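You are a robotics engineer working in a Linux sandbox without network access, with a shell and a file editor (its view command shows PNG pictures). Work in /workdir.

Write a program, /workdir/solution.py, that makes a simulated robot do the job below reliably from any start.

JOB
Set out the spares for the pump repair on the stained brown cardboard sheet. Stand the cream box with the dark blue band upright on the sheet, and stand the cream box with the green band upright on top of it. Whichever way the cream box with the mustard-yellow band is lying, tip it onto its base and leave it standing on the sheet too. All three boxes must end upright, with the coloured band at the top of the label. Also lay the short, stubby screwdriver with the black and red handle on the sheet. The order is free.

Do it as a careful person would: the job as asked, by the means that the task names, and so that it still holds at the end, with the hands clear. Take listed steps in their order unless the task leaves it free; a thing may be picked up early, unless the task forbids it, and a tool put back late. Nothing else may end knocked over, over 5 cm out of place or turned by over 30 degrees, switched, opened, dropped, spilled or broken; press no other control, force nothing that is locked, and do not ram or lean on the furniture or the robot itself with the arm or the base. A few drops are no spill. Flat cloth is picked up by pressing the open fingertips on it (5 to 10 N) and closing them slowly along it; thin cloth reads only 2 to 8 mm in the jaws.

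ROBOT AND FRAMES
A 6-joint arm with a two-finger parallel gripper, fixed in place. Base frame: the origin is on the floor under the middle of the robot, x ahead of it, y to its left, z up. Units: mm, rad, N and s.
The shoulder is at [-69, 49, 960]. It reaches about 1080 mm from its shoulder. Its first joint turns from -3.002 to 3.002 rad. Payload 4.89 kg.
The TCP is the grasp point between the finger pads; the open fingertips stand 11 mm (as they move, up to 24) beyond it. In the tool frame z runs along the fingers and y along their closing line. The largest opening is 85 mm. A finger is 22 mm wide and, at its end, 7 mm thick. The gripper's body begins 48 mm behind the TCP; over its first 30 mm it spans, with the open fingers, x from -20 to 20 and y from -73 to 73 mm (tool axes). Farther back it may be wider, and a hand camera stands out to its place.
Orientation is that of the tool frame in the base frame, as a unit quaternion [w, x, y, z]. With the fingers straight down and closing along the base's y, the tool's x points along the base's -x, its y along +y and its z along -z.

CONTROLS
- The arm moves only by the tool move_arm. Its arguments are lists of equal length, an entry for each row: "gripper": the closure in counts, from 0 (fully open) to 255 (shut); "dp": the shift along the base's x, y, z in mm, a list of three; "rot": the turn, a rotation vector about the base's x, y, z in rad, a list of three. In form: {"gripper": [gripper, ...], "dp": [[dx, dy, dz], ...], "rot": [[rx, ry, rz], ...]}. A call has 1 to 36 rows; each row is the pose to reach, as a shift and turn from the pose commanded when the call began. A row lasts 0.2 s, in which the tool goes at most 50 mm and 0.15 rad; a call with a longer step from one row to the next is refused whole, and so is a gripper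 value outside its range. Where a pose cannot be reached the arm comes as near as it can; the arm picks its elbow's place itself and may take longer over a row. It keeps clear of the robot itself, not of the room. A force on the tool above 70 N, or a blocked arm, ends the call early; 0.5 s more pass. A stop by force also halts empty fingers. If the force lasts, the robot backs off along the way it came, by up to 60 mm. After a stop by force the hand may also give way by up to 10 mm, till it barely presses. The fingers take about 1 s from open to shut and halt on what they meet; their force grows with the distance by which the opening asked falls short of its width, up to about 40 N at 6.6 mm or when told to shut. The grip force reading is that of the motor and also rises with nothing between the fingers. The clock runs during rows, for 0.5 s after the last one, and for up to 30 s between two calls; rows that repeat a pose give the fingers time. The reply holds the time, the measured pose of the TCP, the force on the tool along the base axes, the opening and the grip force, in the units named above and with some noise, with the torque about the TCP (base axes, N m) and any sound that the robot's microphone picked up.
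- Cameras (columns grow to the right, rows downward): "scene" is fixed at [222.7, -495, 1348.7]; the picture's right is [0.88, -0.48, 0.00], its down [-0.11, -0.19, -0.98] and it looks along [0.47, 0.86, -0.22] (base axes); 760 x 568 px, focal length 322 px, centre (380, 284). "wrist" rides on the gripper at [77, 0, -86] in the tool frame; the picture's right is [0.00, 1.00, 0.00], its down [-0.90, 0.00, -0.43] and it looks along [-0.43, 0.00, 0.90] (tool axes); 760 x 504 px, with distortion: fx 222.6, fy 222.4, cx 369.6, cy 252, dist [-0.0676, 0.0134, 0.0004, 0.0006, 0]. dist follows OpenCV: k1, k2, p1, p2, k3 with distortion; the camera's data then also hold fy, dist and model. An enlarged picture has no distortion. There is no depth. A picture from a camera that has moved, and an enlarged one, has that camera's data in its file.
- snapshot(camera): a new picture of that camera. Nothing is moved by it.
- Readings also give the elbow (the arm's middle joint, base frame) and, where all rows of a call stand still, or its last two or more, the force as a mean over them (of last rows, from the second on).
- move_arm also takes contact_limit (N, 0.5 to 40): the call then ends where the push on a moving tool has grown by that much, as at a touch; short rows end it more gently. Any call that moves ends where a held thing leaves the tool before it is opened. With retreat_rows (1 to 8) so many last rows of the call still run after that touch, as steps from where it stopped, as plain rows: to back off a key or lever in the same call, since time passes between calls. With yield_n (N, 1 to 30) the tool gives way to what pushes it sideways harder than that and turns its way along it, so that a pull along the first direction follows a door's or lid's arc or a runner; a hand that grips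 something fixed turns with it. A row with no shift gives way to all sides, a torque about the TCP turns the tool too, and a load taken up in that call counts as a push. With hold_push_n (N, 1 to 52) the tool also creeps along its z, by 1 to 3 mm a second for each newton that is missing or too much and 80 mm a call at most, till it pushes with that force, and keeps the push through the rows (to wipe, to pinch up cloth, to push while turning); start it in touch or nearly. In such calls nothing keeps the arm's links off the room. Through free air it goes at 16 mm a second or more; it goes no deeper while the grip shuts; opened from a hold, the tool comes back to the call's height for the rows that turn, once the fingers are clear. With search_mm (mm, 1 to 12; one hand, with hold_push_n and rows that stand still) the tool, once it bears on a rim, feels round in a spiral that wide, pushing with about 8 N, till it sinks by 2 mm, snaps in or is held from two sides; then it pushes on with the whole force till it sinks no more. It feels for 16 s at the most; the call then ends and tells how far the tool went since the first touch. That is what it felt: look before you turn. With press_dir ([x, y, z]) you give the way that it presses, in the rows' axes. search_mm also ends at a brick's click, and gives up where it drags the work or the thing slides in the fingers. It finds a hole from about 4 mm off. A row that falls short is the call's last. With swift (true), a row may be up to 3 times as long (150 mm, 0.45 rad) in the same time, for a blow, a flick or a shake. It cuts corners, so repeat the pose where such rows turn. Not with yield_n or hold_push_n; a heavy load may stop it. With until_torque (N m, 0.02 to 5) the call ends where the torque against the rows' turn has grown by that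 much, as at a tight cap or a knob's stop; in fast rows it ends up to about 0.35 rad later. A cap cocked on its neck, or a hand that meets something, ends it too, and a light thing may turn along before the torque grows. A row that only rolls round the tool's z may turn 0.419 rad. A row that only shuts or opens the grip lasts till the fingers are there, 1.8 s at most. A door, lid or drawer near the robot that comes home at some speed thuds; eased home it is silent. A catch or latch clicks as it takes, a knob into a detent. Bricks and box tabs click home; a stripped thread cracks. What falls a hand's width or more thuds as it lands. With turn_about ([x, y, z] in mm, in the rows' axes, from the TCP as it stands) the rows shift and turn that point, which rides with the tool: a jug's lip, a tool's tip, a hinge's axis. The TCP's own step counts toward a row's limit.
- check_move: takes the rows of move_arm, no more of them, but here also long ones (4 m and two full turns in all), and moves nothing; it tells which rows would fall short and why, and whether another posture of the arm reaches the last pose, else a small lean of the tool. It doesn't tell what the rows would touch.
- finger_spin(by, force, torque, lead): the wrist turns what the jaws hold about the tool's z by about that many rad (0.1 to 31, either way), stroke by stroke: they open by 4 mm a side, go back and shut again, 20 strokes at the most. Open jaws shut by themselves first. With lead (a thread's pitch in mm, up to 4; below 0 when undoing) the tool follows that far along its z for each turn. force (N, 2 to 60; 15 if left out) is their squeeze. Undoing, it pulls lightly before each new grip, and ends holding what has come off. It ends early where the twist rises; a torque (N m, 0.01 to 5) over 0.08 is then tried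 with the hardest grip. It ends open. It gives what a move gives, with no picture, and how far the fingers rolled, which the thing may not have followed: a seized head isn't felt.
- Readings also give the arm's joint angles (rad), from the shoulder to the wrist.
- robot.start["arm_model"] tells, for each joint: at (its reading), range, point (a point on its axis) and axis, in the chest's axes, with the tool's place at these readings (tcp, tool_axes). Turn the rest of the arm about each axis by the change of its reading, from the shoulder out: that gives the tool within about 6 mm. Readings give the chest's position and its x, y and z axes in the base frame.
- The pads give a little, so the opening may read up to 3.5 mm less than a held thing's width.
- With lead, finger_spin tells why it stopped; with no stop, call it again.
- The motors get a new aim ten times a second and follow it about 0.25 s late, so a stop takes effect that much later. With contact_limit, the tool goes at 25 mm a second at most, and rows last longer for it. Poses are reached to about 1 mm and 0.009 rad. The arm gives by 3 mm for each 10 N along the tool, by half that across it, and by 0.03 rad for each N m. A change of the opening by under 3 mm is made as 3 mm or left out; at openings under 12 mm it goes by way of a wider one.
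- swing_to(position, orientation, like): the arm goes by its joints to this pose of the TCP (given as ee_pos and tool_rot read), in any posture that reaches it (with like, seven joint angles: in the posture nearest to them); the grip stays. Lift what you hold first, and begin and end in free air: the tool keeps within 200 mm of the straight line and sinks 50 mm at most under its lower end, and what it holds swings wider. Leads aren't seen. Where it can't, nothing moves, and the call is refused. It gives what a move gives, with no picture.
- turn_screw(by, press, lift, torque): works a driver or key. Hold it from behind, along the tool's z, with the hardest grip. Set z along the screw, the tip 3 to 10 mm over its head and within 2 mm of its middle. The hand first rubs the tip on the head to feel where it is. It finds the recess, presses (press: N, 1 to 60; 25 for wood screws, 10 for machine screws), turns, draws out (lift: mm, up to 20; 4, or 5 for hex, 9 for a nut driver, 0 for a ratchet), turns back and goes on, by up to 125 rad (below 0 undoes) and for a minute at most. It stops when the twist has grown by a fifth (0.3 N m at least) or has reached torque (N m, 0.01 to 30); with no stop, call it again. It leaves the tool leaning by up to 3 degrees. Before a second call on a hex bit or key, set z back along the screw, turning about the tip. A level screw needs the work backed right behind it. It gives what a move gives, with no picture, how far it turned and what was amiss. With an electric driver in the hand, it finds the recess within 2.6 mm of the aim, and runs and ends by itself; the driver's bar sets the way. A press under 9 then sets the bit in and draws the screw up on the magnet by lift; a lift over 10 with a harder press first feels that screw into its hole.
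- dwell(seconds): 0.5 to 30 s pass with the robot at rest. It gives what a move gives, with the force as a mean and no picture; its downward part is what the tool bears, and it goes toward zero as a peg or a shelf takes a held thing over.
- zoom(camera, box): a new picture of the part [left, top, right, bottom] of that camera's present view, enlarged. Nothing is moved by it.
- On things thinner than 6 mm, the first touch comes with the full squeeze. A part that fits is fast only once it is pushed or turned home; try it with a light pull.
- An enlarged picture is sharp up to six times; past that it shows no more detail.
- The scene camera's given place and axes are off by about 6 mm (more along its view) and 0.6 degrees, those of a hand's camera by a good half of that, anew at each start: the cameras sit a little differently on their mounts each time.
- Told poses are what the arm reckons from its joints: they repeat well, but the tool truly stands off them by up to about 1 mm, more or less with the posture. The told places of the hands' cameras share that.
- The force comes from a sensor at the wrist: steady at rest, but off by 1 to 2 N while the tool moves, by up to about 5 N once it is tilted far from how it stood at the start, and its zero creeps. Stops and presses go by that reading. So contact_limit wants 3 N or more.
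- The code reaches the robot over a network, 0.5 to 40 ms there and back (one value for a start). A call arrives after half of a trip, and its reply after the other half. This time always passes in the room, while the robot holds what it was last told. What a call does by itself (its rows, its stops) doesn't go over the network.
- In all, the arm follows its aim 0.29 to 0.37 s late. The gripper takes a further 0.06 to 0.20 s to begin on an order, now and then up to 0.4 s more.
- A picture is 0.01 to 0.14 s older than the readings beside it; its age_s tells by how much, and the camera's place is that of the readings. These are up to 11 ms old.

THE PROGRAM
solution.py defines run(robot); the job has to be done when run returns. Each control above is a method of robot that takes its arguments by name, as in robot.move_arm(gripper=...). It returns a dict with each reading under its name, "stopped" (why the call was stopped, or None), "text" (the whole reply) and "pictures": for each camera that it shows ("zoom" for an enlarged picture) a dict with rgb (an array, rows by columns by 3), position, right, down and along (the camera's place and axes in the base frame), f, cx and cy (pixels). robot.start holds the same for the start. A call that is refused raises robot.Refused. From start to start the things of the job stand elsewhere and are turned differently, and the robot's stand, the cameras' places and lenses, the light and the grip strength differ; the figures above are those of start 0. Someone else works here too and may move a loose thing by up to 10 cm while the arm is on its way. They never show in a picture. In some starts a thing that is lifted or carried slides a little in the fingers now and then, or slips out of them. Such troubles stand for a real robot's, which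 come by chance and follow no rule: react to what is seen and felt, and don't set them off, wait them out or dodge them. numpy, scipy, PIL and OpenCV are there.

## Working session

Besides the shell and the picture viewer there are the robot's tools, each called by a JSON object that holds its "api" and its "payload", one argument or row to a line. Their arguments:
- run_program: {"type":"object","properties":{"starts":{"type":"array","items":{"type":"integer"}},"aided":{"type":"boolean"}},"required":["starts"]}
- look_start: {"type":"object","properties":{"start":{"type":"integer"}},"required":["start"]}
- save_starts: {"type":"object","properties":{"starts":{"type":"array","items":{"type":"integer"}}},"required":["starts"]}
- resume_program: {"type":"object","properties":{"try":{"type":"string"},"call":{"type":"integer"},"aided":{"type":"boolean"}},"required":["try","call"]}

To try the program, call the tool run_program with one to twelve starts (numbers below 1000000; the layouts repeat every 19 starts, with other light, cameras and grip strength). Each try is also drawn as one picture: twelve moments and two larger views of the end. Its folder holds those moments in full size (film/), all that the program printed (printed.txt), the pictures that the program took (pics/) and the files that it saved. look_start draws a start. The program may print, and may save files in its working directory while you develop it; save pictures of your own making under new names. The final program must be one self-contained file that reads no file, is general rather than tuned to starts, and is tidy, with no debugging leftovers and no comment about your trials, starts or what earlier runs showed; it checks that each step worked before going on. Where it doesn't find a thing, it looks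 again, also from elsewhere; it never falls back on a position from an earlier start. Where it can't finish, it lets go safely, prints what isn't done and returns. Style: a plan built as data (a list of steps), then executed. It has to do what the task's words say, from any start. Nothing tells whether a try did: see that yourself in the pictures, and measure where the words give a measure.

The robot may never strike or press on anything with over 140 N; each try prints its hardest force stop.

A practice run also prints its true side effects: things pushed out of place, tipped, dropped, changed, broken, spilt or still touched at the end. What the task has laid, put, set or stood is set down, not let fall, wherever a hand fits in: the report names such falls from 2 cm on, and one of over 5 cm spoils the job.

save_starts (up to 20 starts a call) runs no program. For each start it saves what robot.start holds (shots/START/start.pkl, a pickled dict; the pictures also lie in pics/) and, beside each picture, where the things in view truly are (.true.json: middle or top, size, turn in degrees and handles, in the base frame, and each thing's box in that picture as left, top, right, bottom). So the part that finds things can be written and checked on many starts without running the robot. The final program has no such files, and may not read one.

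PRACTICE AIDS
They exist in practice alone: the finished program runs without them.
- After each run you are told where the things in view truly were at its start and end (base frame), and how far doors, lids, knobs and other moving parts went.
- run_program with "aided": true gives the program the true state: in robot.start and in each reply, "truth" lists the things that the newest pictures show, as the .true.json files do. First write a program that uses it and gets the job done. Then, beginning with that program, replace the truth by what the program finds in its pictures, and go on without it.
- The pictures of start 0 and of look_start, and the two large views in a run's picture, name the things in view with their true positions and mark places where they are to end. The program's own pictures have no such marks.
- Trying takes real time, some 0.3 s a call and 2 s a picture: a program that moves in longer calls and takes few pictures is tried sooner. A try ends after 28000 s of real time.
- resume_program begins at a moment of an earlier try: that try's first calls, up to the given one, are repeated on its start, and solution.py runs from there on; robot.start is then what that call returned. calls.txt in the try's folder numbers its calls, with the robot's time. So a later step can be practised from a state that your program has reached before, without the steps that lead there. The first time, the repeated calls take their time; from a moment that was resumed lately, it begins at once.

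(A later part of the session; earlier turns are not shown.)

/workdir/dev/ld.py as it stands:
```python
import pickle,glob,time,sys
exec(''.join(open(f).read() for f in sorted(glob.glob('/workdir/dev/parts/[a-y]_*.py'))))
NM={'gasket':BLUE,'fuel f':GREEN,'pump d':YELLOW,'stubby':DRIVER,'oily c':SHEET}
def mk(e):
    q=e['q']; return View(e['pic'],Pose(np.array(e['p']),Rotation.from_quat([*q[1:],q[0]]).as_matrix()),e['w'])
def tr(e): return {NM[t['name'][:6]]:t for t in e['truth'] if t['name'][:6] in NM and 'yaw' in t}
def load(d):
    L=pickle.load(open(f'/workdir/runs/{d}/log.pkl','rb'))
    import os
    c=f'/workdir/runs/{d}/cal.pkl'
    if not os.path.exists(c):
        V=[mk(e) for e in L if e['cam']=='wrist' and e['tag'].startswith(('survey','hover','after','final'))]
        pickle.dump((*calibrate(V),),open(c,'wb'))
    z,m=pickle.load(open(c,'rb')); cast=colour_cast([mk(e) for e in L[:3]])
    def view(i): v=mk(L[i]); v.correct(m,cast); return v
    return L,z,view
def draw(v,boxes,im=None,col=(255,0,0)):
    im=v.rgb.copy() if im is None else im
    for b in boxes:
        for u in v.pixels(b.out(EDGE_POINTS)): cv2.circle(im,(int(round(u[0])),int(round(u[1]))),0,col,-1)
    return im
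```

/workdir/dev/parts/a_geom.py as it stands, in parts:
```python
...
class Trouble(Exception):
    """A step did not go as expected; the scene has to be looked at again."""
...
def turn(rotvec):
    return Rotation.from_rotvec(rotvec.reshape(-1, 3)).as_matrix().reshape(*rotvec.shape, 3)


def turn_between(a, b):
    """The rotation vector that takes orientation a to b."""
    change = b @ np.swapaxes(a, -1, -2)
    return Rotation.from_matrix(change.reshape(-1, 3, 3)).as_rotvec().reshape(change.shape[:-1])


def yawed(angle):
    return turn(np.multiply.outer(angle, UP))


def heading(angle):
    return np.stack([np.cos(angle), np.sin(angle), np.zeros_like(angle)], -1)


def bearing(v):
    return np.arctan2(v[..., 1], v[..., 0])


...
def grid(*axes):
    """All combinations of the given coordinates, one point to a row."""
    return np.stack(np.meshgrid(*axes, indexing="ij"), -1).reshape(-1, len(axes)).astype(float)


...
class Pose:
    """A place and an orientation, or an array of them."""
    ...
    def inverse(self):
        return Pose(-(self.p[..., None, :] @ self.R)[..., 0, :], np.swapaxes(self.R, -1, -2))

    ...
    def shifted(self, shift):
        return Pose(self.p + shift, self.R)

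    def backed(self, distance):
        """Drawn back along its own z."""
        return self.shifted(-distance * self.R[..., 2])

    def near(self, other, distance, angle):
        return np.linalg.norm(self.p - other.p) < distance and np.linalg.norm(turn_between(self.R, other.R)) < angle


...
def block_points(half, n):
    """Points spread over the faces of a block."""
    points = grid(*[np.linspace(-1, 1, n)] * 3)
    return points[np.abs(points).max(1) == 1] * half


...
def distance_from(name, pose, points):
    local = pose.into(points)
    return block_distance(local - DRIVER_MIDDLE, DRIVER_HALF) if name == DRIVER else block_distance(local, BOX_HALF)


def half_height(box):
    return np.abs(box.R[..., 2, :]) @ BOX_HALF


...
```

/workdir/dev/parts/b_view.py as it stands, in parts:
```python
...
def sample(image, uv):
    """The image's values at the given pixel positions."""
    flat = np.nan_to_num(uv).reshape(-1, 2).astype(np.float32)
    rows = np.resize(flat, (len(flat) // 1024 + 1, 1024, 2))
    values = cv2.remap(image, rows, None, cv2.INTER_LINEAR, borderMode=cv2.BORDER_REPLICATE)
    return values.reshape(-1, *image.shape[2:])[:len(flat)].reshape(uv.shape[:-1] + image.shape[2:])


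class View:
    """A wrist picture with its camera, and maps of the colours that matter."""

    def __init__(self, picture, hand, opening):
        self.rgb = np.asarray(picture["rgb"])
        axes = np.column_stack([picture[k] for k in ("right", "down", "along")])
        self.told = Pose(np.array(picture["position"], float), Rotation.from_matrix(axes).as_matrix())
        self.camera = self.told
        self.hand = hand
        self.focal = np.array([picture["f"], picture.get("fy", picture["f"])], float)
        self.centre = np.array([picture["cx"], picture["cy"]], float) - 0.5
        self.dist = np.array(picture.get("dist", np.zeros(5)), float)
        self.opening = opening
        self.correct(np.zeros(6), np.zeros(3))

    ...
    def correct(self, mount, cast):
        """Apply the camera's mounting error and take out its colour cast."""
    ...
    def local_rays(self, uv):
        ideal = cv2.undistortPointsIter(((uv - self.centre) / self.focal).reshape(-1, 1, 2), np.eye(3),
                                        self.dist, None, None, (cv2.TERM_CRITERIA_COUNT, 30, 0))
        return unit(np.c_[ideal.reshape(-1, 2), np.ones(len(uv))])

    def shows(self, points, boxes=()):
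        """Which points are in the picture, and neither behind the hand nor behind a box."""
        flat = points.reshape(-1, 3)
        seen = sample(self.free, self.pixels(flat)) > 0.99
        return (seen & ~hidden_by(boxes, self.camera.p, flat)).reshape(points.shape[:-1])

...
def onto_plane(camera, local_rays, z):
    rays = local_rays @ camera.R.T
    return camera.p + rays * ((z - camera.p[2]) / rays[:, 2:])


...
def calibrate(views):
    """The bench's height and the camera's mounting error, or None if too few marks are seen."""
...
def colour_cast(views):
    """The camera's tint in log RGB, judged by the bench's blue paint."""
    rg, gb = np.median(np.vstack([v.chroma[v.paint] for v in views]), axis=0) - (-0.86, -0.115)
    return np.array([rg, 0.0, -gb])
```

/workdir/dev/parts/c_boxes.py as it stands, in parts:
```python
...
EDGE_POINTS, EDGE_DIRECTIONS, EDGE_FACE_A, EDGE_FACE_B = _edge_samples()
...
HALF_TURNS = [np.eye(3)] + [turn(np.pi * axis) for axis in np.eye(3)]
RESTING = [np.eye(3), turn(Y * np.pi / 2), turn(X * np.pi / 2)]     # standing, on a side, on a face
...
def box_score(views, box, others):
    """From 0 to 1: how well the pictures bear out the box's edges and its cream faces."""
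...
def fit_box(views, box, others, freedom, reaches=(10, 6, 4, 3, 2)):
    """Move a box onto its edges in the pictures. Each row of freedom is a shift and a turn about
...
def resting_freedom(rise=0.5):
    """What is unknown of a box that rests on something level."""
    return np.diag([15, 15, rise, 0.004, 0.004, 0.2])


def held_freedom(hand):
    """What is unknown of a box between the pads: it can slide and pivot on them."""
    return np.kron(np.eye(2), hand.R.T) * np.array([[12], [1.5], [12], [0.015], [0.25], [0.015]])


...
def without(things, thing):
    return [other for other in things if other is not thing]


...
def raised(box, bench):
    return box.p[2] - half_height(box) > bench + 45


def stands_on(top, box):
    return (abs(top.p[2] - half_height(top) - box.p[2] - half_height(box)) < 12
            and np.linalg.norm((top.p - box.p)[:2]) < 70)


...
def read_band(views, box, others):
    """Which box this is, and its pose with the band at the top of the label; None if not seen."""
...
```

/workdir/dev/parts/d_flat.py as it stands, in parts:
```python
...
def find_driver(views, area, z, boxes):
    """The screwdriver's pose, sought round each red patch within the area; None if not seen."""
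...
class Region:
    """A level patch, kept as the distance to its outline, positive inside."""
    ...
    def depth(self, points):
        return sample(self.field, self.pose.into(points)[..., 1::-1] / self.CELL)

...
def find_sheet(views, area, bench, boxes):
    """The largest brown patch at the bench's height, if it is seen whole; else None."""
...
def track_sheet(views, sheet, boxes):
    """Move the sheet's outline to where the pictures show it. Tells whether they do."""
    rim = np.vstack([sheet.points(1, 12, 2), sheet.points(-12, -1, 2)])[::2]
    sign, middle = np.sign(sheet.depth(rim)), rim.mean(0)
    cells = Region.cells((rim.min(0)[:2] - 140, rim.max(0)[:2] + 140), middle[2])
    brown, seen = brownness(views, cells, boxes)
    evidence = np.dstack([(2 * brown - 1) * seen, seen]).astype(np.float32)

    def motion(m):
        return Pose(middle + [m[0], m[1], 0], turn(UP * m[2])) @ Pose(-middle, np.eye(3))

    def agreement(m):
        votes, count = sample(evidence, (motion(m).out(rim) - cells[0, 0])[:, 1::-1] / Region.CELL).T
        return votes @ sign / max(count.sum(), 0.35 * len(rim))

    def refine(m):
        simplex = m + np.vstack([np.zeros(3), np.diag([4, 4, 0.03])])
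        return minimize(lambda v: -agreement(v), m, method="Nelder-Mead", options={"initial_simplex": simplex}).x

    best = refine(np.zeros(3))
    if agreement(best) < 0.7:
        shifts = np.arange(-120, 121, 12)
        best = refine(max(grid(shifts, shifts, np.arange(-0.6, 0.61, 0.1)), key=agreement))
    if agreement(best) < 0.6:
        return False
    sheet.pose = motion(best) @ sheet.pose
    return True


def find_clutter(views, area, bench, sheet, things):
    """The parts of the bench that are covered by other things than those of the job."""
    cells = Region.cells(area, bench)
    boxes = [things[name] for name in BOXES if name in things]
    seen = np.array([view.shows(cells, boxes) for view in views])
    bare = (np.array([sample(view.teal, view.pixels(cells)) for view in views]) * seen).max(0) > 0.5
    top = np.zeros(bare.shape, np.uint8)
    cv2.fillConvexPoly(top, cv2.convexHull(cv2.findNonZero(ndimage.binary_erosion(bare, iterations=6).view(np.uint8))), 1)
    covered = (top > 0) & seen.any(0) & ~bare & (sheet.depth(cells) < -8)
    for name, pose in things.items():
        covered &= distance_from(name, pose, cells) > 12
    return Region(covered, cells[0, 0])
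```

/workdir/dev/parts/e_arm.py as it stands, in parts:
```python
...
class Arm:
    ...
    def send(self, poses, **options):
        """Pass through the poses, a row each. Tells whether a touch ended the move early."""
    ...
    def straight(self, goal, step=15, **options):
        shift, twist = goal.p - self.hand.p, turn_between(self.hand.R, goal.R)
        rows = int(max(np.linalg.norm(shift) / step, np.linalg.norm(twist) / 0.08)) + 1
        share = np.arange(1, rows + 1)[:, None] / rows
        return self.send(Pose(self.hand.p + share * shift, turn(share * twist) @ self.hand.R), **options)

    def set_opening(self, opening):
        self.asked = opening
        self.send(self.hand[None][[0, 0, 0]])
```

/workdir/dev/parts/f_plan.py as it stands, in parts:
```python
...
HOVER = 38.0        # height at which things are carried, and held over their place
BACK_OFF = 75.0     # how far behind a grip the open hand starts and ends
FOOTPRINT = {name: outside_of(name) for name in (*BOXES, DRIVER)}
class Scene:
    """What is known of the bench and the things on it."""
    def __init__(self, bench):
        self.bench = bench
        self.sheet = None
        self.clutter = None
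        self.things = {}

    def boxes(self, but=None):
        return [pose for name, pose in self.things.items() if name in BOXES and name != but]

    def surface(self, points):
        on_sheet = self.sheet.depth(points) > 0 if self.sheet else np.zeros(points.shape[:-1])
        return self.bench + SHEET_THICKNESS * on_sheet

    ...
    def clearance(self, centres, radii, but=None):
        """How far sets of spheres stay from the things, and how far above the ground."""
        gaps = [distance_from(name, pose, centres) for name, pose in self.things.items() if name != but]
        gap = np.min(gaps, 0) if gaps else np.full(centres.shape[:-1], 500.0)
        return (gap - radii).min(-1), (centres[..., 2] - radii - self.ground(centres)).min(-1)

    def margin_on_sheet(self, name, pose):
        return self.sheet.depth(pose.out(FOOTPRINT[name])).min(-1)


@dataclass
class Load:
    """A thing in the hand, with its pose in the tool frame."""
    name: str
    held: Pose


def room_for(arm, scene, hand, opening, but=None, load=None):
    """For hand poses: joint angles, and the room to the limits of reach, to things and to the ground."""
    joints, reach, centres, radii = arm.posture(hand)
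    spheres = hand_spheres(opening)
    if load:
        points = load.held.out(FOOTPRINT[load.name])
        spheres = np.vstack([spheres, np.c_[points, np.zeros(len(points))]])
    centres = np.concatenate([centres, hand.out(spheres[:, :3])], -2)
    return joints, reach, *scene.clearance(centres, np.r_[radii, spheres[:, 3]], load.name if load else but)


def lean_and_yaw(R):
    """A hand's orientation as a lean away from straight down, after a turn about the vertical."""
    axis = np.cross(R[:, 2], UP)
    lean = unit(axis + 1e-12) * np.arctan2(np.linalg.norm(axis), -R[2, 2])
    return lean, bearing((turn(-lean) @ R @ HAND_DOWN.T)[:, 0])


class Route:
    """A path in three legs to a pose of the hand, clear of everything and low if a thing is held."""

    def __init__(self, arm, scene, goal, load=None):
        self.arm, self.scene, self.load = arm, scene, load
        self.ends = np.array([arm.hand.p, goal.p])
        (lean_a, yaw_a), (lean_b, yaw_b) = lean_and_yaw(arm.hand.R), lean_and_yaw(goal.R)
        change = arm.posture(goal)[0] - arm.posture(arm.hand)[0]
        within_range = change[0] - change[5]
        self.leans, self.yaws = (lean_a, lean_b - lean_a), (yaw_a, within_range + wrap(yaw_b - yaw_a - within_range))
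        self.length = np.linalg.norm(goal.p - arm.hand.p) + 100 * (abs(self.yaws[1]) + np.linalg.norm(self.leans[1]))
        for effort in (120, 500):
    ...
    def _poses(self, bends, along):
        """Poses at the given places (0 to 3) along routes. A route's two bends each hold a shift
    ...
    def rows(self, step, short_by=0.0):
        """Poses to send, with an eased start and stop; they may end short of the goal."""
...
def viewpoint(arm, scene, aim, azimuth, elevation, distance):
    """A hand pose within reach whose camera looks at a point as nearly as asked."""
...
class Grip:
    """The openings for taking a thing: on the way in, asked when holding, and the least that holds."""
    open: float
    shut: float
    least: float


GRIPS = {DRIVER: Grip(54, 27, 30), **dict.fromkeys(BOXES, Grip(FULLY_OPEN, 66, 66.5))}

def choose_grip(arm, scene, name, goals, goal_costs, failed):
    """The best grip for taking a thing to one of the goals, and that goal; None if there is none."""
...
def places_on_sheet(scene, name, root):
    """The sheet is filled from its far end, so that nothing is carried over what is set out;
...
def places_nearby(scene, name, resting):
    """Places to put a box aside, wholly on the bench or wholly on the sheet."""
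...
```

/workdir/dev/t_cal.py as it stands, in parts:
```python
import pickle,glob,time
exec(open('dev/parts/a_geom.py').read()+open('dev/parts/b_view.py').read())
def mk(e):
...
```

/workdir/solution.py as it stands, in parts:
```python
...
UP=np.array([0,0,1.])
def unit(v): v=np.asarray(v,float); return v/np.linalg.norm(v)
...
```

```bash
cd /workdir; python - <<'E'
p='dev/parts/d_flat.py'; s=open(p).read()
a=s.index('def find_clutter')
s=s[:a]+'''def find_clutter(views, area, bench, sheet, things):
    """The bench's top as far as it is seen, and the parts of it that other things cover."""
    cells = Region.cells(area, bench)
    boxes = [pose for name, pose in things.items() if name != DRIVER]
    seen = np.array([view.shows(cells, boxes) for view in views])
    bare = (np.array([sample(view.teal, view.pixels(cells)) for view in views]) * seen).max(0) > 0.5
    bare |= sheet.depth(cells) > -8
    top = np.zeros(bare.shape, np.uint8)
    wide = ndimage.binary_opening(bare, iterations=6).astype(np.uint8)
    cv2.fillConvexPoly(top, cv2.convexHull(cv2.findNonZero(wide)), 1)
    covered = ndimage.binary_erosion(top, iterations=6) & seen.any(0) & ~bare
    for name, pose in things.items():
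        covered &= distance_from(name, pose, cells) > 12
    return Region(top > 0, cells[0, 0]), Region(covered, cells[0, 0])


'''
open(p,'w').write(s)

p='dev/parts/b_view.py'; s=open(p).read()
s=s.replace("def __init__(self, picture, hand, opening):","def __init__(self, picture, hand, opening, mount=np.zeros(6), cast=np.zeros(3)):")
s=s.replace("        self.camera = self.told\n","")
s=s.replace("self.correct(np.zeros(6), np.zeros(3))","self.correct(mount, cast)")
open(p,'w').write(s)

p='dev/parts/c_boxes.py'; s=open(p).read()
s+='''def name_boxes(views, found, known):
    """Tell the boxes apart by their bands, or else by where they were. Also gives the others."""
    named, unread = {}, []
    for box in found:
        band = read_band(views, box, without(found, box))
        if band and band[0] not in named:
            named[band[0]] = band[1]
        else:
            unread.append(box)
    for distance in (20, 120):
        for box, name, half_turn in itertools.product(unread, BOXES, HALF_TURNS):
            pose = Pose(box.p, box.R @ half_turn)
            if (name in known and name not in named and any(box is other for other in unread)
                    and pose.near(known[name], distance, 0.8) and abs(pose.p[2] - known[name].p[2]) < 9):
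                named[name], unread = pose, without(unread, box)
    return named, unread


def refit_held_box(view, held, others):
    """A held box's pose in the tool frame, which may have changed by sliding or pivoting."""
    hand, best, best_score = view.hand, held, 0.5
    for pivot, slide in grid([0, -0.2, 0.2, -0.45, 0.45], [0, 12, 25]):
        guess = (hand @ Pose(np.zeros(3), turn(Y * pivot)) @ held).shifted(-UP * slide)
        fit = fit_box([view], guess, others, held_freedom(hand), (14, 8, 5, 3, 2))
        score = box_score([view], fit, others)
        if score > best_score + 0.03:
            best, best_score = hand.inverse() @ fit, score
        if best_score > 0.85:
            break
    return best


'''
open(p,'w').write(s)

p='dev/parts/f_plan.py'; s=open(p).read()
s=s.replace('''        self.sheet = None
        self.clutter = None
''','''        self.sheet = self.top = self.clutter = None
''')
s=s.replace('''        return [pose for name, pose in self.things.items() if name in BOXES and name != but]
''','''        return [pose for name, pose in self.things.items() if name not in (DRIVER, but)]
''')
s=s.replace('''        return self.sheet.depth(pose.out(FOOTPRINT[name])).min(-1)
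''','''        return self.sheet.depth(pose.out(FOOTPRINT[name])).min(-1)

    def box_on(self, name):
        """The box that stands on the named one, if any."""
        return next((other for other in BOXES if name in BOXES and other != name and other in self.things
                     and stands_on(self.things[other], self.things[name])), None)

    def frame_of(self, support):
        return self.sheet.pose if support == SHEET else self.things.get(support, Pose(np.zeros(3), np.eye(3)))

    def rest(self, name, pose):
        """Note a thing's pose, set level on what bears it."""
        if name == DRIVER:
            R, z = yawed(bearing(pose.R[:, 0])), self.surface(pose.p) + DRIVER_RADIUS
        else:
            axis = pose.R[:, np.argmax(np.abs(pose.R[2]))]
            R = turn(np.cross(axis * np.sign(axis[2]), UP)) @ pose.R
            under = [box.p[2] + half_height(box) for box in self.boxes(but=name) if stands_on(pose, box)]
            z = max(under or self.surface(pose.out(0.6 * block_points(BOX_HALF, 3)))) + np.abs(R[2]) @ BOX_HALF
        self.things[name] = Pose(np.array([*pose.p[:2], z]), R)

    def follow_sheet(self, views, boxes):
        """If the sheet has moved, move it in mind with what is on it. Tells whether it is seen."""
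        motion = track_sheet(views, self.sheet, boxes)
        if motion and np.abs(motion.out(self.sheet.points(0, 3)) - self.sheet.points(0, 3)).max() > 10:
            self.things = {name: motion @ pose if self.sheet.depth(pose.p) > 0 else pose
                           for name, pose in self.things.items()}
            self.sheet.pose = motion @ self.sheet.pose
        return motion is not None

    def has_done(self, name, support):
        pose = self.things.get(name)
        if pose is None or (name in BOXES and pose.R[2, 2] < 0.99):
            return False
        if support == SHEET:
            return not raised(pose, self.bench) and self.margin_on_sheet(name, pose) > 0
        return (self.has_done(support, dict(PLAN)[support]) and self.box_on(support) == name
                and np.linalg.norm((pose.p - self.things[support].p)[:2]) < 12)
''')
s=s.replace('''"""The openings for taking a thing: on the way in, asked when holding, and the least that holds."""''','''"""The openings for a thing: on the way in, asked while holding it, and the least with it inside."""''')
s=s.replace("GRIPS = {DRIVER: Grip(54, 27, 30), **dict.fromkeys(BOXES, Grip(FULLY_OPEN, 66, 66.5))}","GRIPS = {DRIVER: Grip(54, 27, 28), **dict.fromkeys(BOXES, Grip(FULLY_OPEN, 65, 58))}")
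s+='''def places_on_box(scene, support):
    """Square on the other box, with the label to either side."""
    box = scene.things[support]
    return Pose(np.tile(box.p + UP * 2 * BOX_HALF[2], (2, 1)), yawed(np.array([0, np.pi])) @ box.R), np.array([0, 30.0])


'''
open(p,'w').write(s)

p='dev/parts/d_flat.py'; s=open(p).read()
s=s.replace('''"""Move the sheet's outline to where the pictures show it. Tells whether they do."""''','''"""The motion that takes the sheet's outline to where the pictures show it; None if they don't."""''')
s=s.replace('''    if agreement(best) < 0.6:
        return False
    sheet.pose = motion(best) @ sheet.pose
    return True
''','''    return motion(best) if agreement(best) > 0.6 else None
''')
s=s.replace('''    best = refine(np.zeros(3))
    if agreement(best) < 0.7:
''','''    best = refine(np.zeros(3))
    if agreement(best) < 0.7 and len(views) > 1:
''')
open(p,'w').write(s)
E
cat > dev/parts/g_job.py <<'E'
# ------------------------------------------------------------------------------------ the job

# Sets of views of the work, each as (side, azimuth, elevation). The later ones are for finding
# what the earlier ones miss.
SURVEYS = [
    [(1, 0.0, 0.85), (0, 0.0, 1.3), (-1, 0.0, 0.95)],
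    [(1, -0.8, 0.9), (1, 0.8, 1.0), (-1, -0.8, 1.0), (-1, 0.8, 0.9)],
    [(2, 0.0, 1.0), (1, 0.0, 1.5), (-1, 0.0, 1.5), (-2, 0.0, 1.0)],
]
ATTEMPTS = 6        # for each thing


class Job:
    def __init__(self, robot):
        self.robot = robot
        self.arm = Arm(robot)
        self.scene = Scene(bench=self.arm.root[2] - 200)
        self.mount, self.cast = np.zeros(6), np.zeros(3)
        self.load = None
        self.not_set_down = set()
        self.failed_grips = {name: [] for name, _ in PLAN}

    # ---- looking

    def look(self):
        picture = self.robot.snapshot(camera="wrist")["pictures"]["wrist"]
        return View(picture, self.arm.hand, self.arm.opening, self.mount, self.cast)

    def go(self, goal, short_by=0.0):
        if self.arm.hand.near(goal, 25, 0.2):
            self.arm.straight(goal)
        else:
            self.arm.send(Route(self.arm, self.scene, goal, self.load).rows(26 if self.load else 45, short_by))

    def look_from(self, viewpoints):
        """Pictures from the given hand poses, the nearest first."""
        views = []
        while viewpoints:
            nearest = min(viewpoints, key=lambda pose: np.linalg.norm(pose.p - self.arm.hand.p))
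            viewpoints = without(viewpoints, nearest)
            self.go(nearest)
            views.append(self.look())
        return views

    def look_over(self, middle, half_width, survey):
        azimuth = bearing(middle - self.arm.root)
        across = heading(azimuth + np.pi / 2) * half_width
        return self.look_from([viewpoint(self.arm, self.scene, middle + side * across, azimuth + swing, elevation, 440)
                               for side, swing, elevation in survey])

    def find_bench_and_sheet(self):
        """Pan over the bench until its height is measured and the whole sheet is seen."""
        arm, scene = self.arm, self.scene
        first = View(self.robot.start["pictures"]["wrist"], arm.hand, arm.opening)
        pixels = np.r_[[first.centre], np.argwhere(first.paint)[::20, ::-1]]
        points = onto_plane(first.camera, first.local_rays(pixels), scene.bench) - arm.root
        points = points[np.linalg.norm(points, axis=1) < 1000]
        azimuth = bearing(np.median(points, 0) if len(points) > 50 else arm.hand.p - arm.root)
        views = []
        for pan in (0, -0.7, 0.7, -1.4, 1.4):
            middle = (arm.root + 750 * heading(azimuth + pan)) * [1, 1, 0] + UP * scene.bench
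            views += self.look_over(middle, 300, SURVEYS[0])
            calibration = calibrate(views)
            if calibration:
                (scene.bench, self.mount), self.cast = calibration, self.cast + colour_cast(views)
                for view in views:
                    view.correct(self.mount, self.cast)
                area = (arm.root[:2] - 1100, arm.root[:2] + 1100)
                scene.sheet = find_sheet(views, area, scene.bench, [])
                if scene.sheet:
                    return views
        raise Trouble(f"the {SHEET} was not found")

    def work_area(self, margin):
        scene = self.scene
        points = np.vstack([scene.sheet.points(0, 3)] + [pose.p for pose in scene.things.values()])
        return points.min(0)[:2] - margin, points.max(0)[:2] + margin

    def survey(self, first_views=None):
        """Find all the things anew, with more views for as long as one is missing."""
        scene, views = self.scene, []
        known = {name: pose for name, pose in scene.things.items() if name in BOXES and name not in self.not_set_down}
        low, high = self.work_area(0)
        middle, half_width = np.r_[(low + high) / 2, scene.bench + 40], max(0.3 * np.linalg.norm(high - low), 150)
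        area = self.work_area(200 if len(scene.things) == len(PLAN) else 700)
        for survey in [None] * bool(first_views) + SURVEYS:
            views = views[-4:] + (self.look_over(middle, half_width, survey) if survey else first_views)
            self.find_things(views, area, known)
            if scene.follow_sheet(views, scene.boxes()) and all(name in scene.things for name, _ in PLAN):
                break
            area = self.work_area(700)
        scene.top, scene.clutter = find_clutter(views, area, scene.bench, scene.sheet, scene.things)

    def find_things(self, views, area, known):
        scene = self.scene
        found = find_boxes(views, area, scene.bench, list(known.values()))
        scene.things = {f"box {k}": box for k, box in enumerate(found)}
        named, unread = name_boxes(views, found, known)
        for face in (0, 1):
            if unread:
                views = views + self.look_from([self.label_viewpoint(box, face) for box in unread])
                named, unread = name_boxes(views, found, known)
        scene.things = {f"box {k}": box for k, box in enumerate(unread)}
        for name in sorted(named, key=lambda name: named[name].p[2]):
            scene.rest(name, named[name])
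        driver = find_driver(views, area, scene.bench + DRIVER_RADIUS + SHEET_THICKNESS / 2, found)
        if driver:
            scene.rest(DRIVER, driver)

    def label_viewpoint(self, box, face):
        """A close view of the nearer (0) or farther (1) of the two faces that may bear the label."""
        inward = box.R[:, 1] * np.sign(box.R[:, 1] @ (box.p - self.arm.root)) * (-1) ** face
        elevation = 1.4 if abs(inward[2]) > 0.5 else 0.8
        return viewpoint(self.arm, self.scene, box.p, bearing(inward + 0.01 * unit(box.p)), elevation, 300)

    def locate(self, name, view):
        """Bring a thing's pose up to date from a close view."""
        was, others = self.scene.things[name], self.scene.boxes(but=name)
        if name == DRIVER:
            now = find_driver([view], (was.p[:2] - 130, was.p[:2] + 130), was.p[2], others)
        else:
            others += [view.hand @ self.load.held] if self.load else []
            now = fit_box([view], was, others, resting_freedom())
            if box_score([view], now, others) < (0.45 if now.near(was, 5, 0.06) else 0.75):
                now = None
        if now is None:
            raise Trouble(f"the {name} is no longer where it was")
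        self.scene.rest(name, now)

    # ---- handling

    def holding(self):
        return self.load is not None and self.arm.squeeze > 3 and self.arm.opening > GRIPS[self.load.name].least

    def check_load(self):
        """Make sure that the thing is still held, and see how it sits now. Gives the view."""
        if not self.holding():
            raise Trouble(f"the {self.load.name} is not in the hand")
        view = self.look()
        if self.load.name in BOXES:
            self.load.held = refit_held_box(view, self.load.held, self.scene.boxes())
        return view

    def take(self, name, places):
        """Pick a thing up with a grip that suits one of the places. Gives that place."""
        arm, scene = self.arm, self.scene
        chosen_for = None
        for _ in range(5):
            if not (chosen_for and scene.things[name].near(chosen_for, 15, 0.15)):
                chosen_for, choice = scene.things[name], choose_grip(arm, scene, name, *places, self.failed_grips[name])
                if choice is None:
                    raise Trouble(f"no grip on the {name} is within reach")
                grip, goal = choice
            arm.asked = GRIPS[name].open
            self.go((scene.things[name] @ grip).backed(BACK_OFF))
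            self.locate(name, self.look())
            if arm.hand.near((scene.things[name] @ grip).backed(BACK_OFF), 7, 0.12):
                break
        else:
            raise Trouble(f"the {name} does not keep still")
        target = scene.things[name] @ grip
        arm.straight(target.backed(BACK_OFF - 20))
        if arm.straight(target, step=5, contact_limit=5) and not arm.hand.near(target, 4, 0.1):
            self.failed_grips[name].append(grip)
            raise Trouble(f"the fingers met something beside the {name}")
        self.locate(name, self.look())
        if not arm.hand.near(scene.things[name] @ grip, 9, 0.25):
            raise Trouble(f"the {name} is not between the fingers")
        arm.set_opening(GRIPS[name].shut)
        if arm.squeeze < 9:
            arm.set_opening(GRIPS[name].shut - 3)
        self.load = Load(name, grip.inverse())
        if not self.holding():
            self.failed_grips[name].append(grip)
            raise Trouble(f"the fingers did not close on the {name}")
        self.not_set_down.add(name)
        del scene.things[name]
        arm.straight(arm.hand.shifted(UP * HOVER), step=10)
        return goal

    def carry(self, support, place):
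        """Bring the load over a place on its support, watching both on the way."""
        arm, scene = self.arm, self.scene
        for _ in range(8):
            view = self.check_load()
            goal = scene.frame_of(support) @ place
            if np.linalg.norm(goal.p - arm.hand.p) < 250 and support == SHEET:
                scene.follow_sheet([view], scene.boxes() + [arm.hand @ self.load.held] * (self.load.name in BOXES))
            elif np.linalg.norm(goal.p - arm.hand.p) < 250 and support in BOXES:
                if view.shows(scene.things[support].out(EDGE_POINTS), [arm.hand @ self.load.held]).mean() > 0.4:
                    self.locate(support, view)
            over = (scene.frame_of(support) @ place).shifted(UP * HOVER) @ self.load.held.inverse()
            if arm.hand.near(over, 6, 0.06):
                return over
            self.go(over, short_by=130 if np.linalg.norm(over.p - arm.hand.p) > 220 else 0)
        raise Trouble(f"the {self.load.name} does not keep still in the hand")

    def set_down(self, support, place):
        arm, name = self.arm, self.load.name
        for _ in range(3):
            over = self.carry(support, place)
            arm.straight(over.shifted(-UP * 6))
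            touched = arm.straight(over.shifted(-UP * (HOVER + 12)), step=3, contact_limit=4)
            goal = self.scene.frame_of(support) @ place
            if name == DRIVER and arm.hand.p[2] > over.p[2] - HOVER + 6:
                touched = arm.straight(over.shifted(-UP * HOVER), step=3, contact_limit=9) or touched
            self.check_load()
            now = arm.hand @ self.load.held
            if touched and (now.near(goal, 9, 0.12) or name == DRIVER):
                self.not_set_down.discard(name)
                return self.let_go()
            arm.straight(arm.hand.shifted(UP * HOVER), step=10)
        raise Trouble(f"the {name} does not come to rest in its place")

    def let_go(self):
        """Open the hand and draw it back."""
        arm, load, self.load = self.arm, self.load, None
        if load:
            self.scene.rest(load.name, arm.hand @ load.held)
            arm.set_opening(GRIPS[load.name].open)
        arm.straight(arm.hand.backed(BACK_OFF))
        arm.asked = FULLY_OPEN

    def move(self, name, support, places):
        """Take a thing to one of the places; if it can't be set down there, back where it was."""
        origin = self.scene.things[name]
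        goal = self.take(name, places)
        try:
            self.set_down(support, self.scene.frame_of(support).inverse() @ goal)
        except Trouble:
            if self.holding():
                self.set_down(None, origin)
            raise

    def advance(self, name, support):
        """Do a step of the plan, or first what it needs."""
        scene = self.scene
        in_the_way = scene.box_on(name) or scene.box_on(support) not in (None, name) and scene.box_on(support)
        if in_the_way:
            self.move(in_the_way, None, places_nearby(scene, in_the_way, yawed(0.0) @ scene.things[in_the_way].R))
        elif name in BOXES and scene.things[name].R[2, 2] < -0.5:
            self.move(name, None, places_nearby(scene, name, RESTING[1]))
        elif support == SHEET:
            self.move(name, support, places_on_sheet(scene, name, self.arm.root))
        else:
            self.move(name, support, places_on_box(scene, support))

    def free_hand(self):
        """After trouble: lower whatever is still held until it rests, and draw back."""
        try:
            if self.holding():
                self.arm.straight(self.arm.hand.shifted(-UP * (self.arm.hand.p[2] - self.scene.bench)), step=4,
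                                  contact_limit=4)
            self.let_go()
        except Trouble as trouble:
            print(f"While drawing back: {trouble}.")

    def steps_left(self):
        return [(name, support) for name, support in PLAN
                if name in self.not_set_down or not self.scene.has_done(name, support)]

    def work(self):
        attempts = dict.fromkeys(self.failed_grips, 0)
        self.survey(self.find_bench_and_sheet())
        while True:
            left = self.steps_left()
            possible = [(name, support) for name, support in left if name in self.scene.things
                        and support not in dict(left) and attempts[name] < ATTEMPTS]
            if not possible:
                return
            name, support = possible[0]
            attempts[name] += 1
            try:
                self.advance(name, support)
            except Trouble as trouble:
                print(f"Looking again: {trouble}.")
                self.free_hand()
            self.survey()


def run(robot):
    job = Job(robot)
    try:
        job.work()
    except Trouble as trouble:
        print(f"Stopped: {trouble}.")
    left = job.steps_left()
    for name, support in left:
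        print(f"Not done: the {name} is not set out on the {support}.")
    if not left:
        print("All the spares are set out.")
E
cat > dev/parts/z_dev.py <<'E'


# ---- dev only
import pickle as _pk, time as _tm, traceback as _tb
_LOG=open('dev.txt','w'); _VIEWS=[]; _T0=_tm.process_time()
def _f(x):
    if isinstance(x,Pose):
        if x.p.ndim>1: return f'<{len(x.p)} poses>'
        return f'({np.round(x.p,1).tolist()} x{np.round(x.R[:,0],2).tolist()} z{np.round(x.R[:,2],2).tolist()})'
    if isinstance(x,(list,tuple)): return '['+', '.join(_f(v) for v in x)+']'
    if isinstance(x,dict): return '{'+', '.join(f'{k}: {_f(v)}' for k,v in x.items())+'}'
    if isinstance(x,np.ndarray): return str(np.round(x,3).tolist()) if x.size<8 else '<arr>'
    if isinstance(x,View): return f'V{getattr(x,"n","?")}'
    if isinstance(x,float): return '%.2f'%x
    return str(x) if isinstance(x,(str,int,type(None))) else type(x).__name__
def _note(*a): print('%6.1f'%(_tm.process_time()-_T0),*a,file=_LOG,flush=True)
class _Robot:
    def __init__(s,r): s.r=r; s.start=r.start; s.Refused=r.Refused; s.n=0
    def move_arm(s,**k):
        s.n+=1
        try: o=s.r.move_arm(**k)
        except s.Refused as e: _note('REFUSED',e); raise
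        x=[l for l in o['text'].split('\n') if not l.startswith(('clock','ee_pos','tool_rot','force','moment','grip_w','grasp_f','joint','elbow','chest','mean force'))]
        _note(f'   #{s.n} t={o["clock"]} rows={len(k["dp"])} cl={k.get("contact_limit")} p={o["ee_pos"]} F={o["force"]} w={o["grip_width"]}/{o["grasp_force"]} q7={o["joint angles"][6]}',[l[:70] for l in x] or '')
        return o
    def snapshot(s,**k):
        s.n+=1; o=s.r.snapshot(**k); s.truth=o.get('truth'); s.pic=o['pictures']['wrist']; return o
def _wrap(owner,name,args=True):
    f=getattr(owner,name) if owner else globals()[name]
    def g(*a,**k):
        if owner: _note('>',name,_f(list(a[1:])) if args else '')
        r=f(*a,**k)
        if not owner: _note(' =',name,_f(r))
        return r
    setattr(owner,name,g) if owner else globals().__setitem__(name,g)
for _n in ('advance','take','carry','set_down','let_go','free_hand','survey'): _wrap(Job,_n)
for _n in ('calibrate','name_boxes','find_driver','choose_grip','track_sheet'): _wrap(None,_n)
_look=Job.look
def _look2(s):
    v=_look(s); v.n=len(_VIEWS)
    _VIEWS.append(dict(pic=s.robot.pic,hand=(s.arm.hand.p,s.arm.hand.R),w=s.arm.opening,mount=s.mount,cast=s.cast,bench=s.scene.bench,call=s.robot.n,truth=s.robot.truth,
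        things={k:(p.p,p.R) for k,p in s.scene.things.items()},load=s.load and (s.load.name,s.load.held.p,s.load.held.R)))
    _note(f'   #{s.robot.n} look V{v.n}',[(t['name'][:6],t['centre'],t['yaw'],t['tilt']) for t in s.robot.truth or [] if 'yaw' in t and t['name'][:6] in ('gasket','oily c','fuel f','pump d','stubby')] or '')
    return v
Job.look=_look2
_fb=find_boxes
def find_boxes(views,area,bench,expected):
    r=_fb(views,area,bench,expected); _note(' = find_boxes',_f(views),[(np.round(b.p).tolist(),round(float(box_score(views,b,without(r,b))),2)) for b in r]); return r
_rh=refit_held_box
def refit_held_box(view,held,others):
    r=_rh(view,held,others); _note(' = held',np.round(r.p,1).tolist(),'was',np.round(held.p,1).tolist(),'turned',np.round(turn_between(held.R,r.R),3).tolist(),'score %.2f'%box_score([view],view.hand@r,others),'box at',np.round((view.hand@r).p,1).tolist()); return r
_lc=Job.locate
def _locate(s,name,view):
    was=s.scene.things[name]; o=s.scene.boxes(but=name)+([view.hand@s.load.held] if s.load else [])
    if name!=DRIVER:
        b=fit_box([view],was,o,resting_freedom()); _note(' = locate',name,np.round(b.p-was.p,1).tolist(),'%.3f'%turn_between(was.R,b.R)[2],'score %.2f'%box_score([view],b,o))
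    return _lc(s,name,view)
Job.locate=_locate
_ri=Route.__init__
def _route(s,arm,scene,goal,load=None):
    try: _ri(s,arm,scene,goal,load)
    finally:
        _,reach,gap,height=room_for(arm,scene,s._poses(s.bends,np.linspace(0,3,31)),arm.opening,load=load)
        _note(' = route to',_f(goal),'reach %.0f gap %.0f height %.0f..%.0f'%(reach.min(),gap.min(),height.min(),height.max()),np.round(s.bends).astype(int).tolist())
Route.__init__=_route
_run=run
def run(robot):
    try: _run(_Robot(robot))
    except Exception: _note(_tb.format_exc()); print(_tb.format_exc()[-900:])
    finally: _pk.dump(_VIEWS,open('views.pkl','wb')); _LOG.close()
E
cat > dev/build.sh <<'E'
#!/bin/bash
cd /workdir
if [ "$1" = final ]; then cat dev/parts/[a-y]_*.py > solution.py; else cat dev/parts/[a-z]_*.py > solution.py; fi
python -m pyflakes solution.py 2>/dev/null || python -m py_compile solution.py
E
chmod +x dev/build.sh; dev/build.sh; ls dev.txt 2>/dev/null
cat > dev/t_plan.py <<'E'
exec(open('dev/ld.py').read())
import json
class R_:
    class Refused(Exception): pass
POLY=np.array([[-168,121],[-166,-83],[5,-127],[156,-129],[166,-65],[87,-21],[69,-3],[32,62.]])
u=np.array([.7071,-.7071,0]);v=np.array([.7071,.7071,0])
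def setup(s):
    r=R_(); r.start=pickle.load(open(f'shots/{s}/start.pkl','rb')); arm=Arm(r); sc=Scene(760.)
    T={}
    for f in glob.glob(f'shots/{s}/pics/*.true.json'):
        j=json.load(open(f)); j=j if isinstance(j,list) else j.get('things',j)
        T.update({NM[t['name'][:6]]:t for t in j if t['name'][:6] in NM and 'yaw' in t})
    c=np.array(T[SHEET]['centre']); cells=Region.cells((c[:2]-300,c[:2]+300),765)
    m=np.zeros(cells.shape[:2],np.uint8); P=(c+POLY@np.array([u,v])-cells[0,0])[:,1::-1]/2.5; cv2.fillPoly(m,[P.round().astype(np.int32)],1)
    sc.sheet=Region(m>0,cells[0,0]); sc.clutter=Region(np.pad(np.ones((1,1),bool),3),np.array([-900,0,760.]))
    for n in (GREEN,BLUE): sc.things[n]=Pose(np.array(T[n]['centre']),yawed(np.radians(T[n]['yaw'])))
    sc.things[YELLOW]=Pose(np.array(T[YELLOW]['centre']),yawed(np.radians(-47.))@RESTING[1])
    sc.things[DRIVER]=Pose(np.array(T[DRIVER]['handles'][0]),yawed(np.radians(T[DRIVER]['yaw'])))
    return arm,sc,c
def route(arm,sc,goal,load=None):
    r=Route(arm,sc,goal,load); P=r.rows(26 if load else 45); j,reach,gap,h=room_for(arm,sc,P,arm.opening,load=load)
    assert P[-1].near(goal,.1,.001); arm.hand=goal
    st=np.diff(P.p,axis=0); assert np.linalg.norm(st,axis=1).max()<50 and np.linalg.norm(turn_between(P.R[:-1],P.R[1:]),axis=1).max()<.15 and np.abs(np.diff(j,axis=0)).max()<.5
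    return '[n%d r%.0f g%.0f h%.0f/%.0f/%.0f]'%(len(P.p),reach.min(),gap.min(),h.min(),np.median(h),h.max())
if __name__=='__main__':
  for s in map(int,sys.argv[1:]):
    arm,sc,c=setup(s); print('start',s)
    for name,sup in PLAN:
        t=time.time()
        pl=places_on_sheet(sc,name,arm.root) if sup==SHEET else places_on_box(sc,sup)
        ch=choose_grip(arm,sc,name,*pl,[])
        if not ch: print('  NO GRIP',name); continue
        g,goal=ch; h=sc.things[name]@g; arm.opening=GRIPS[name].open; t1=time.time()-t
        o=route(arm,sc,h.backed(BACK_OFF)); del sc.things[name]; arm.hand=h.shifted(UP*HOVER); arm.opening=35 if name==DRIVER else 68
        o+=route(arm,sc,(goal@g).shifted(UP*HOVER),Load(name,g.inverse())); gap=sc.clearance(goal.out(FOOTPRINT[name]),0)[0]; sc.things[name]=goal; arm.hand=(goal@g).backed(BACK_OFF)
        print('  %-8s uv(%4.0f,%4.0f) yaw %4.0f margin %.0f gap %.0f lean %.0f/%.0f cam·u %.1f/%.1f'%(name[:8],(goal.p-c)@u,(goal.p-c)@v,np.degrees(bearing(goal.R[:,0])),sc.margin_on_sheet(name,goal),gap,np.degrees(np.arccos(min(1,-h.R[2,2]))),np.degrees(np.arccos(min(1,-(goal@g).R[2,2]))),h.R[:,0]@u,(goal@g).R[:,0]@u),o,'%.1f+%.1fs'%(t1,time.time()-t-t1))
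E
python dev/t_plan.py 0 1 2 3
```

```text
start 0
  stubby s uv( 101, -80) yaw  105 margin 23 gap 363 lean 18/18 cam·u -0.8/-0.9 [n21 r45 g55 h77/280/448][n22 r32 g157 h38/39/42] 0.4+1.6s
  blue-ban uv( -27,   5) yaw  -75 margin 27 gap 34 lean 0/0 cam·u -1.0/-0.9 [n19 r53 g33 h97/227/292][n22 r76 g34 h38/101/148] 0.6+2.1s
  yellow-b uv(-106, -53) yaw  -60 margin 6 gap 10 lean 45/45 cam·u -0.7/-0.7 [n14 r94 g33 h111/162/181][n19 r92 g10 h34/38/46] 0.5+2.0s
  green-ba uv( -27,   5) yaw  -75 margin 27 gap 0 lean 0/0 cam·u -1.0/-0.9 [n14 r84 g33 h133/175/181][n24 r102 g35 h37/42/148] 0.0+2.0s
start 1
  stubby s uv( 101, -80) yaw  105 margin 23 gap 363 lean 0/0 cam·u -0.3/0.9 [n17 r128 g49 h80/286/478][n19 r92 g234 h38/39/43] 0.3+1.4s
  blue-ban uv( -27,   5) yaw  -75 margin 27 gap 34 lean 0/0 cam·u 1.0/0.9 [n19 r99 g33 h98/229/294][n22 r105 g33 h38/101/147] 0.6+2.1s
  yellow-b uv(-106, -53) yaw  -60 margin 6 gap 10 lean 45/45 cam·u 0.7/0.7 [n14 r101 g33 h104/165/180][n19 r72 g10 h34/39/47] 0.5+2.1s
  green-ba uv( -27,   5) yaw  -75 margin 27 gap 0 lean 0/0 cam·u 1.0/0.9 [n13 r100 g33 h132/170/180][n24 r137 g35 h38/42/148] 0.0+2.0s
start 2
  stubby s uv( 101, -80) yaw  105 margin 23 gap 364 lean 0/0 cam·u -0.4/-0.9 [n21 r106 g46 h80/279/468][n18 r111 g52 h38/40/40] 0.3+1.5s
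  blue-ban uv( -27,   5) yaw  -75 margin 27 gap 34 lean 0/0 cam·u -1.0/-0.9 [n19 r157 g33 h98/228/293][n22 r178 g33 h38/102/147] 0.6+2.1s
  yellow-b uv(-106, -53) yaw  -60 margin 6 gap 10 lean 45/45 cam·u -0.7/-0.7 [n15 r107 g33 h111/160/179][n19 r89 g10 h34/39/47] 0.6+2.1s
  green-ba uv( -27,   5) yaw  -75 margin 27 gap 0 lean 0/0 cam·u -1.0/-0.9 [n14 r93 g33 h133/170/179][n24 r199 g35 h38/42/148] 0.0+2.1s
start 3
  stubby s uv( 101, -80) yaw  105 margin 23 gap 364 lean 0/0 cam·u -0.1/0.9 [n22 r26 g49 h80/306/514][n24 r37 g57 h38/39/43] 0.3+1.5s
  blue-ban uv( -27,   5) yaw  -75 margin 27 gap 34 lean 0/0 cam·u 1.0/0.9 [n19 r103 g33 h98/226/293][n22 r135 g33 h38/101/147] 0.7+2.2s
  yellow-b uv(-106, -53) yaw  -60 margin 6 gap 10 lean 45/45 cam·u 0.7/0.7 [n14 r99 g33 h104/165/179][n19 r90 g10 h34/38/47] 0.6+2.0s
  green-ba uv( -27,   5) yaw  -75 margin 27 gap 0 lean 0/0 cam·u 1.0/0.9 [n14 r95 g33 h133/172/179][n24 r164 g35 h38/42/148] 0.0+2.2s
```

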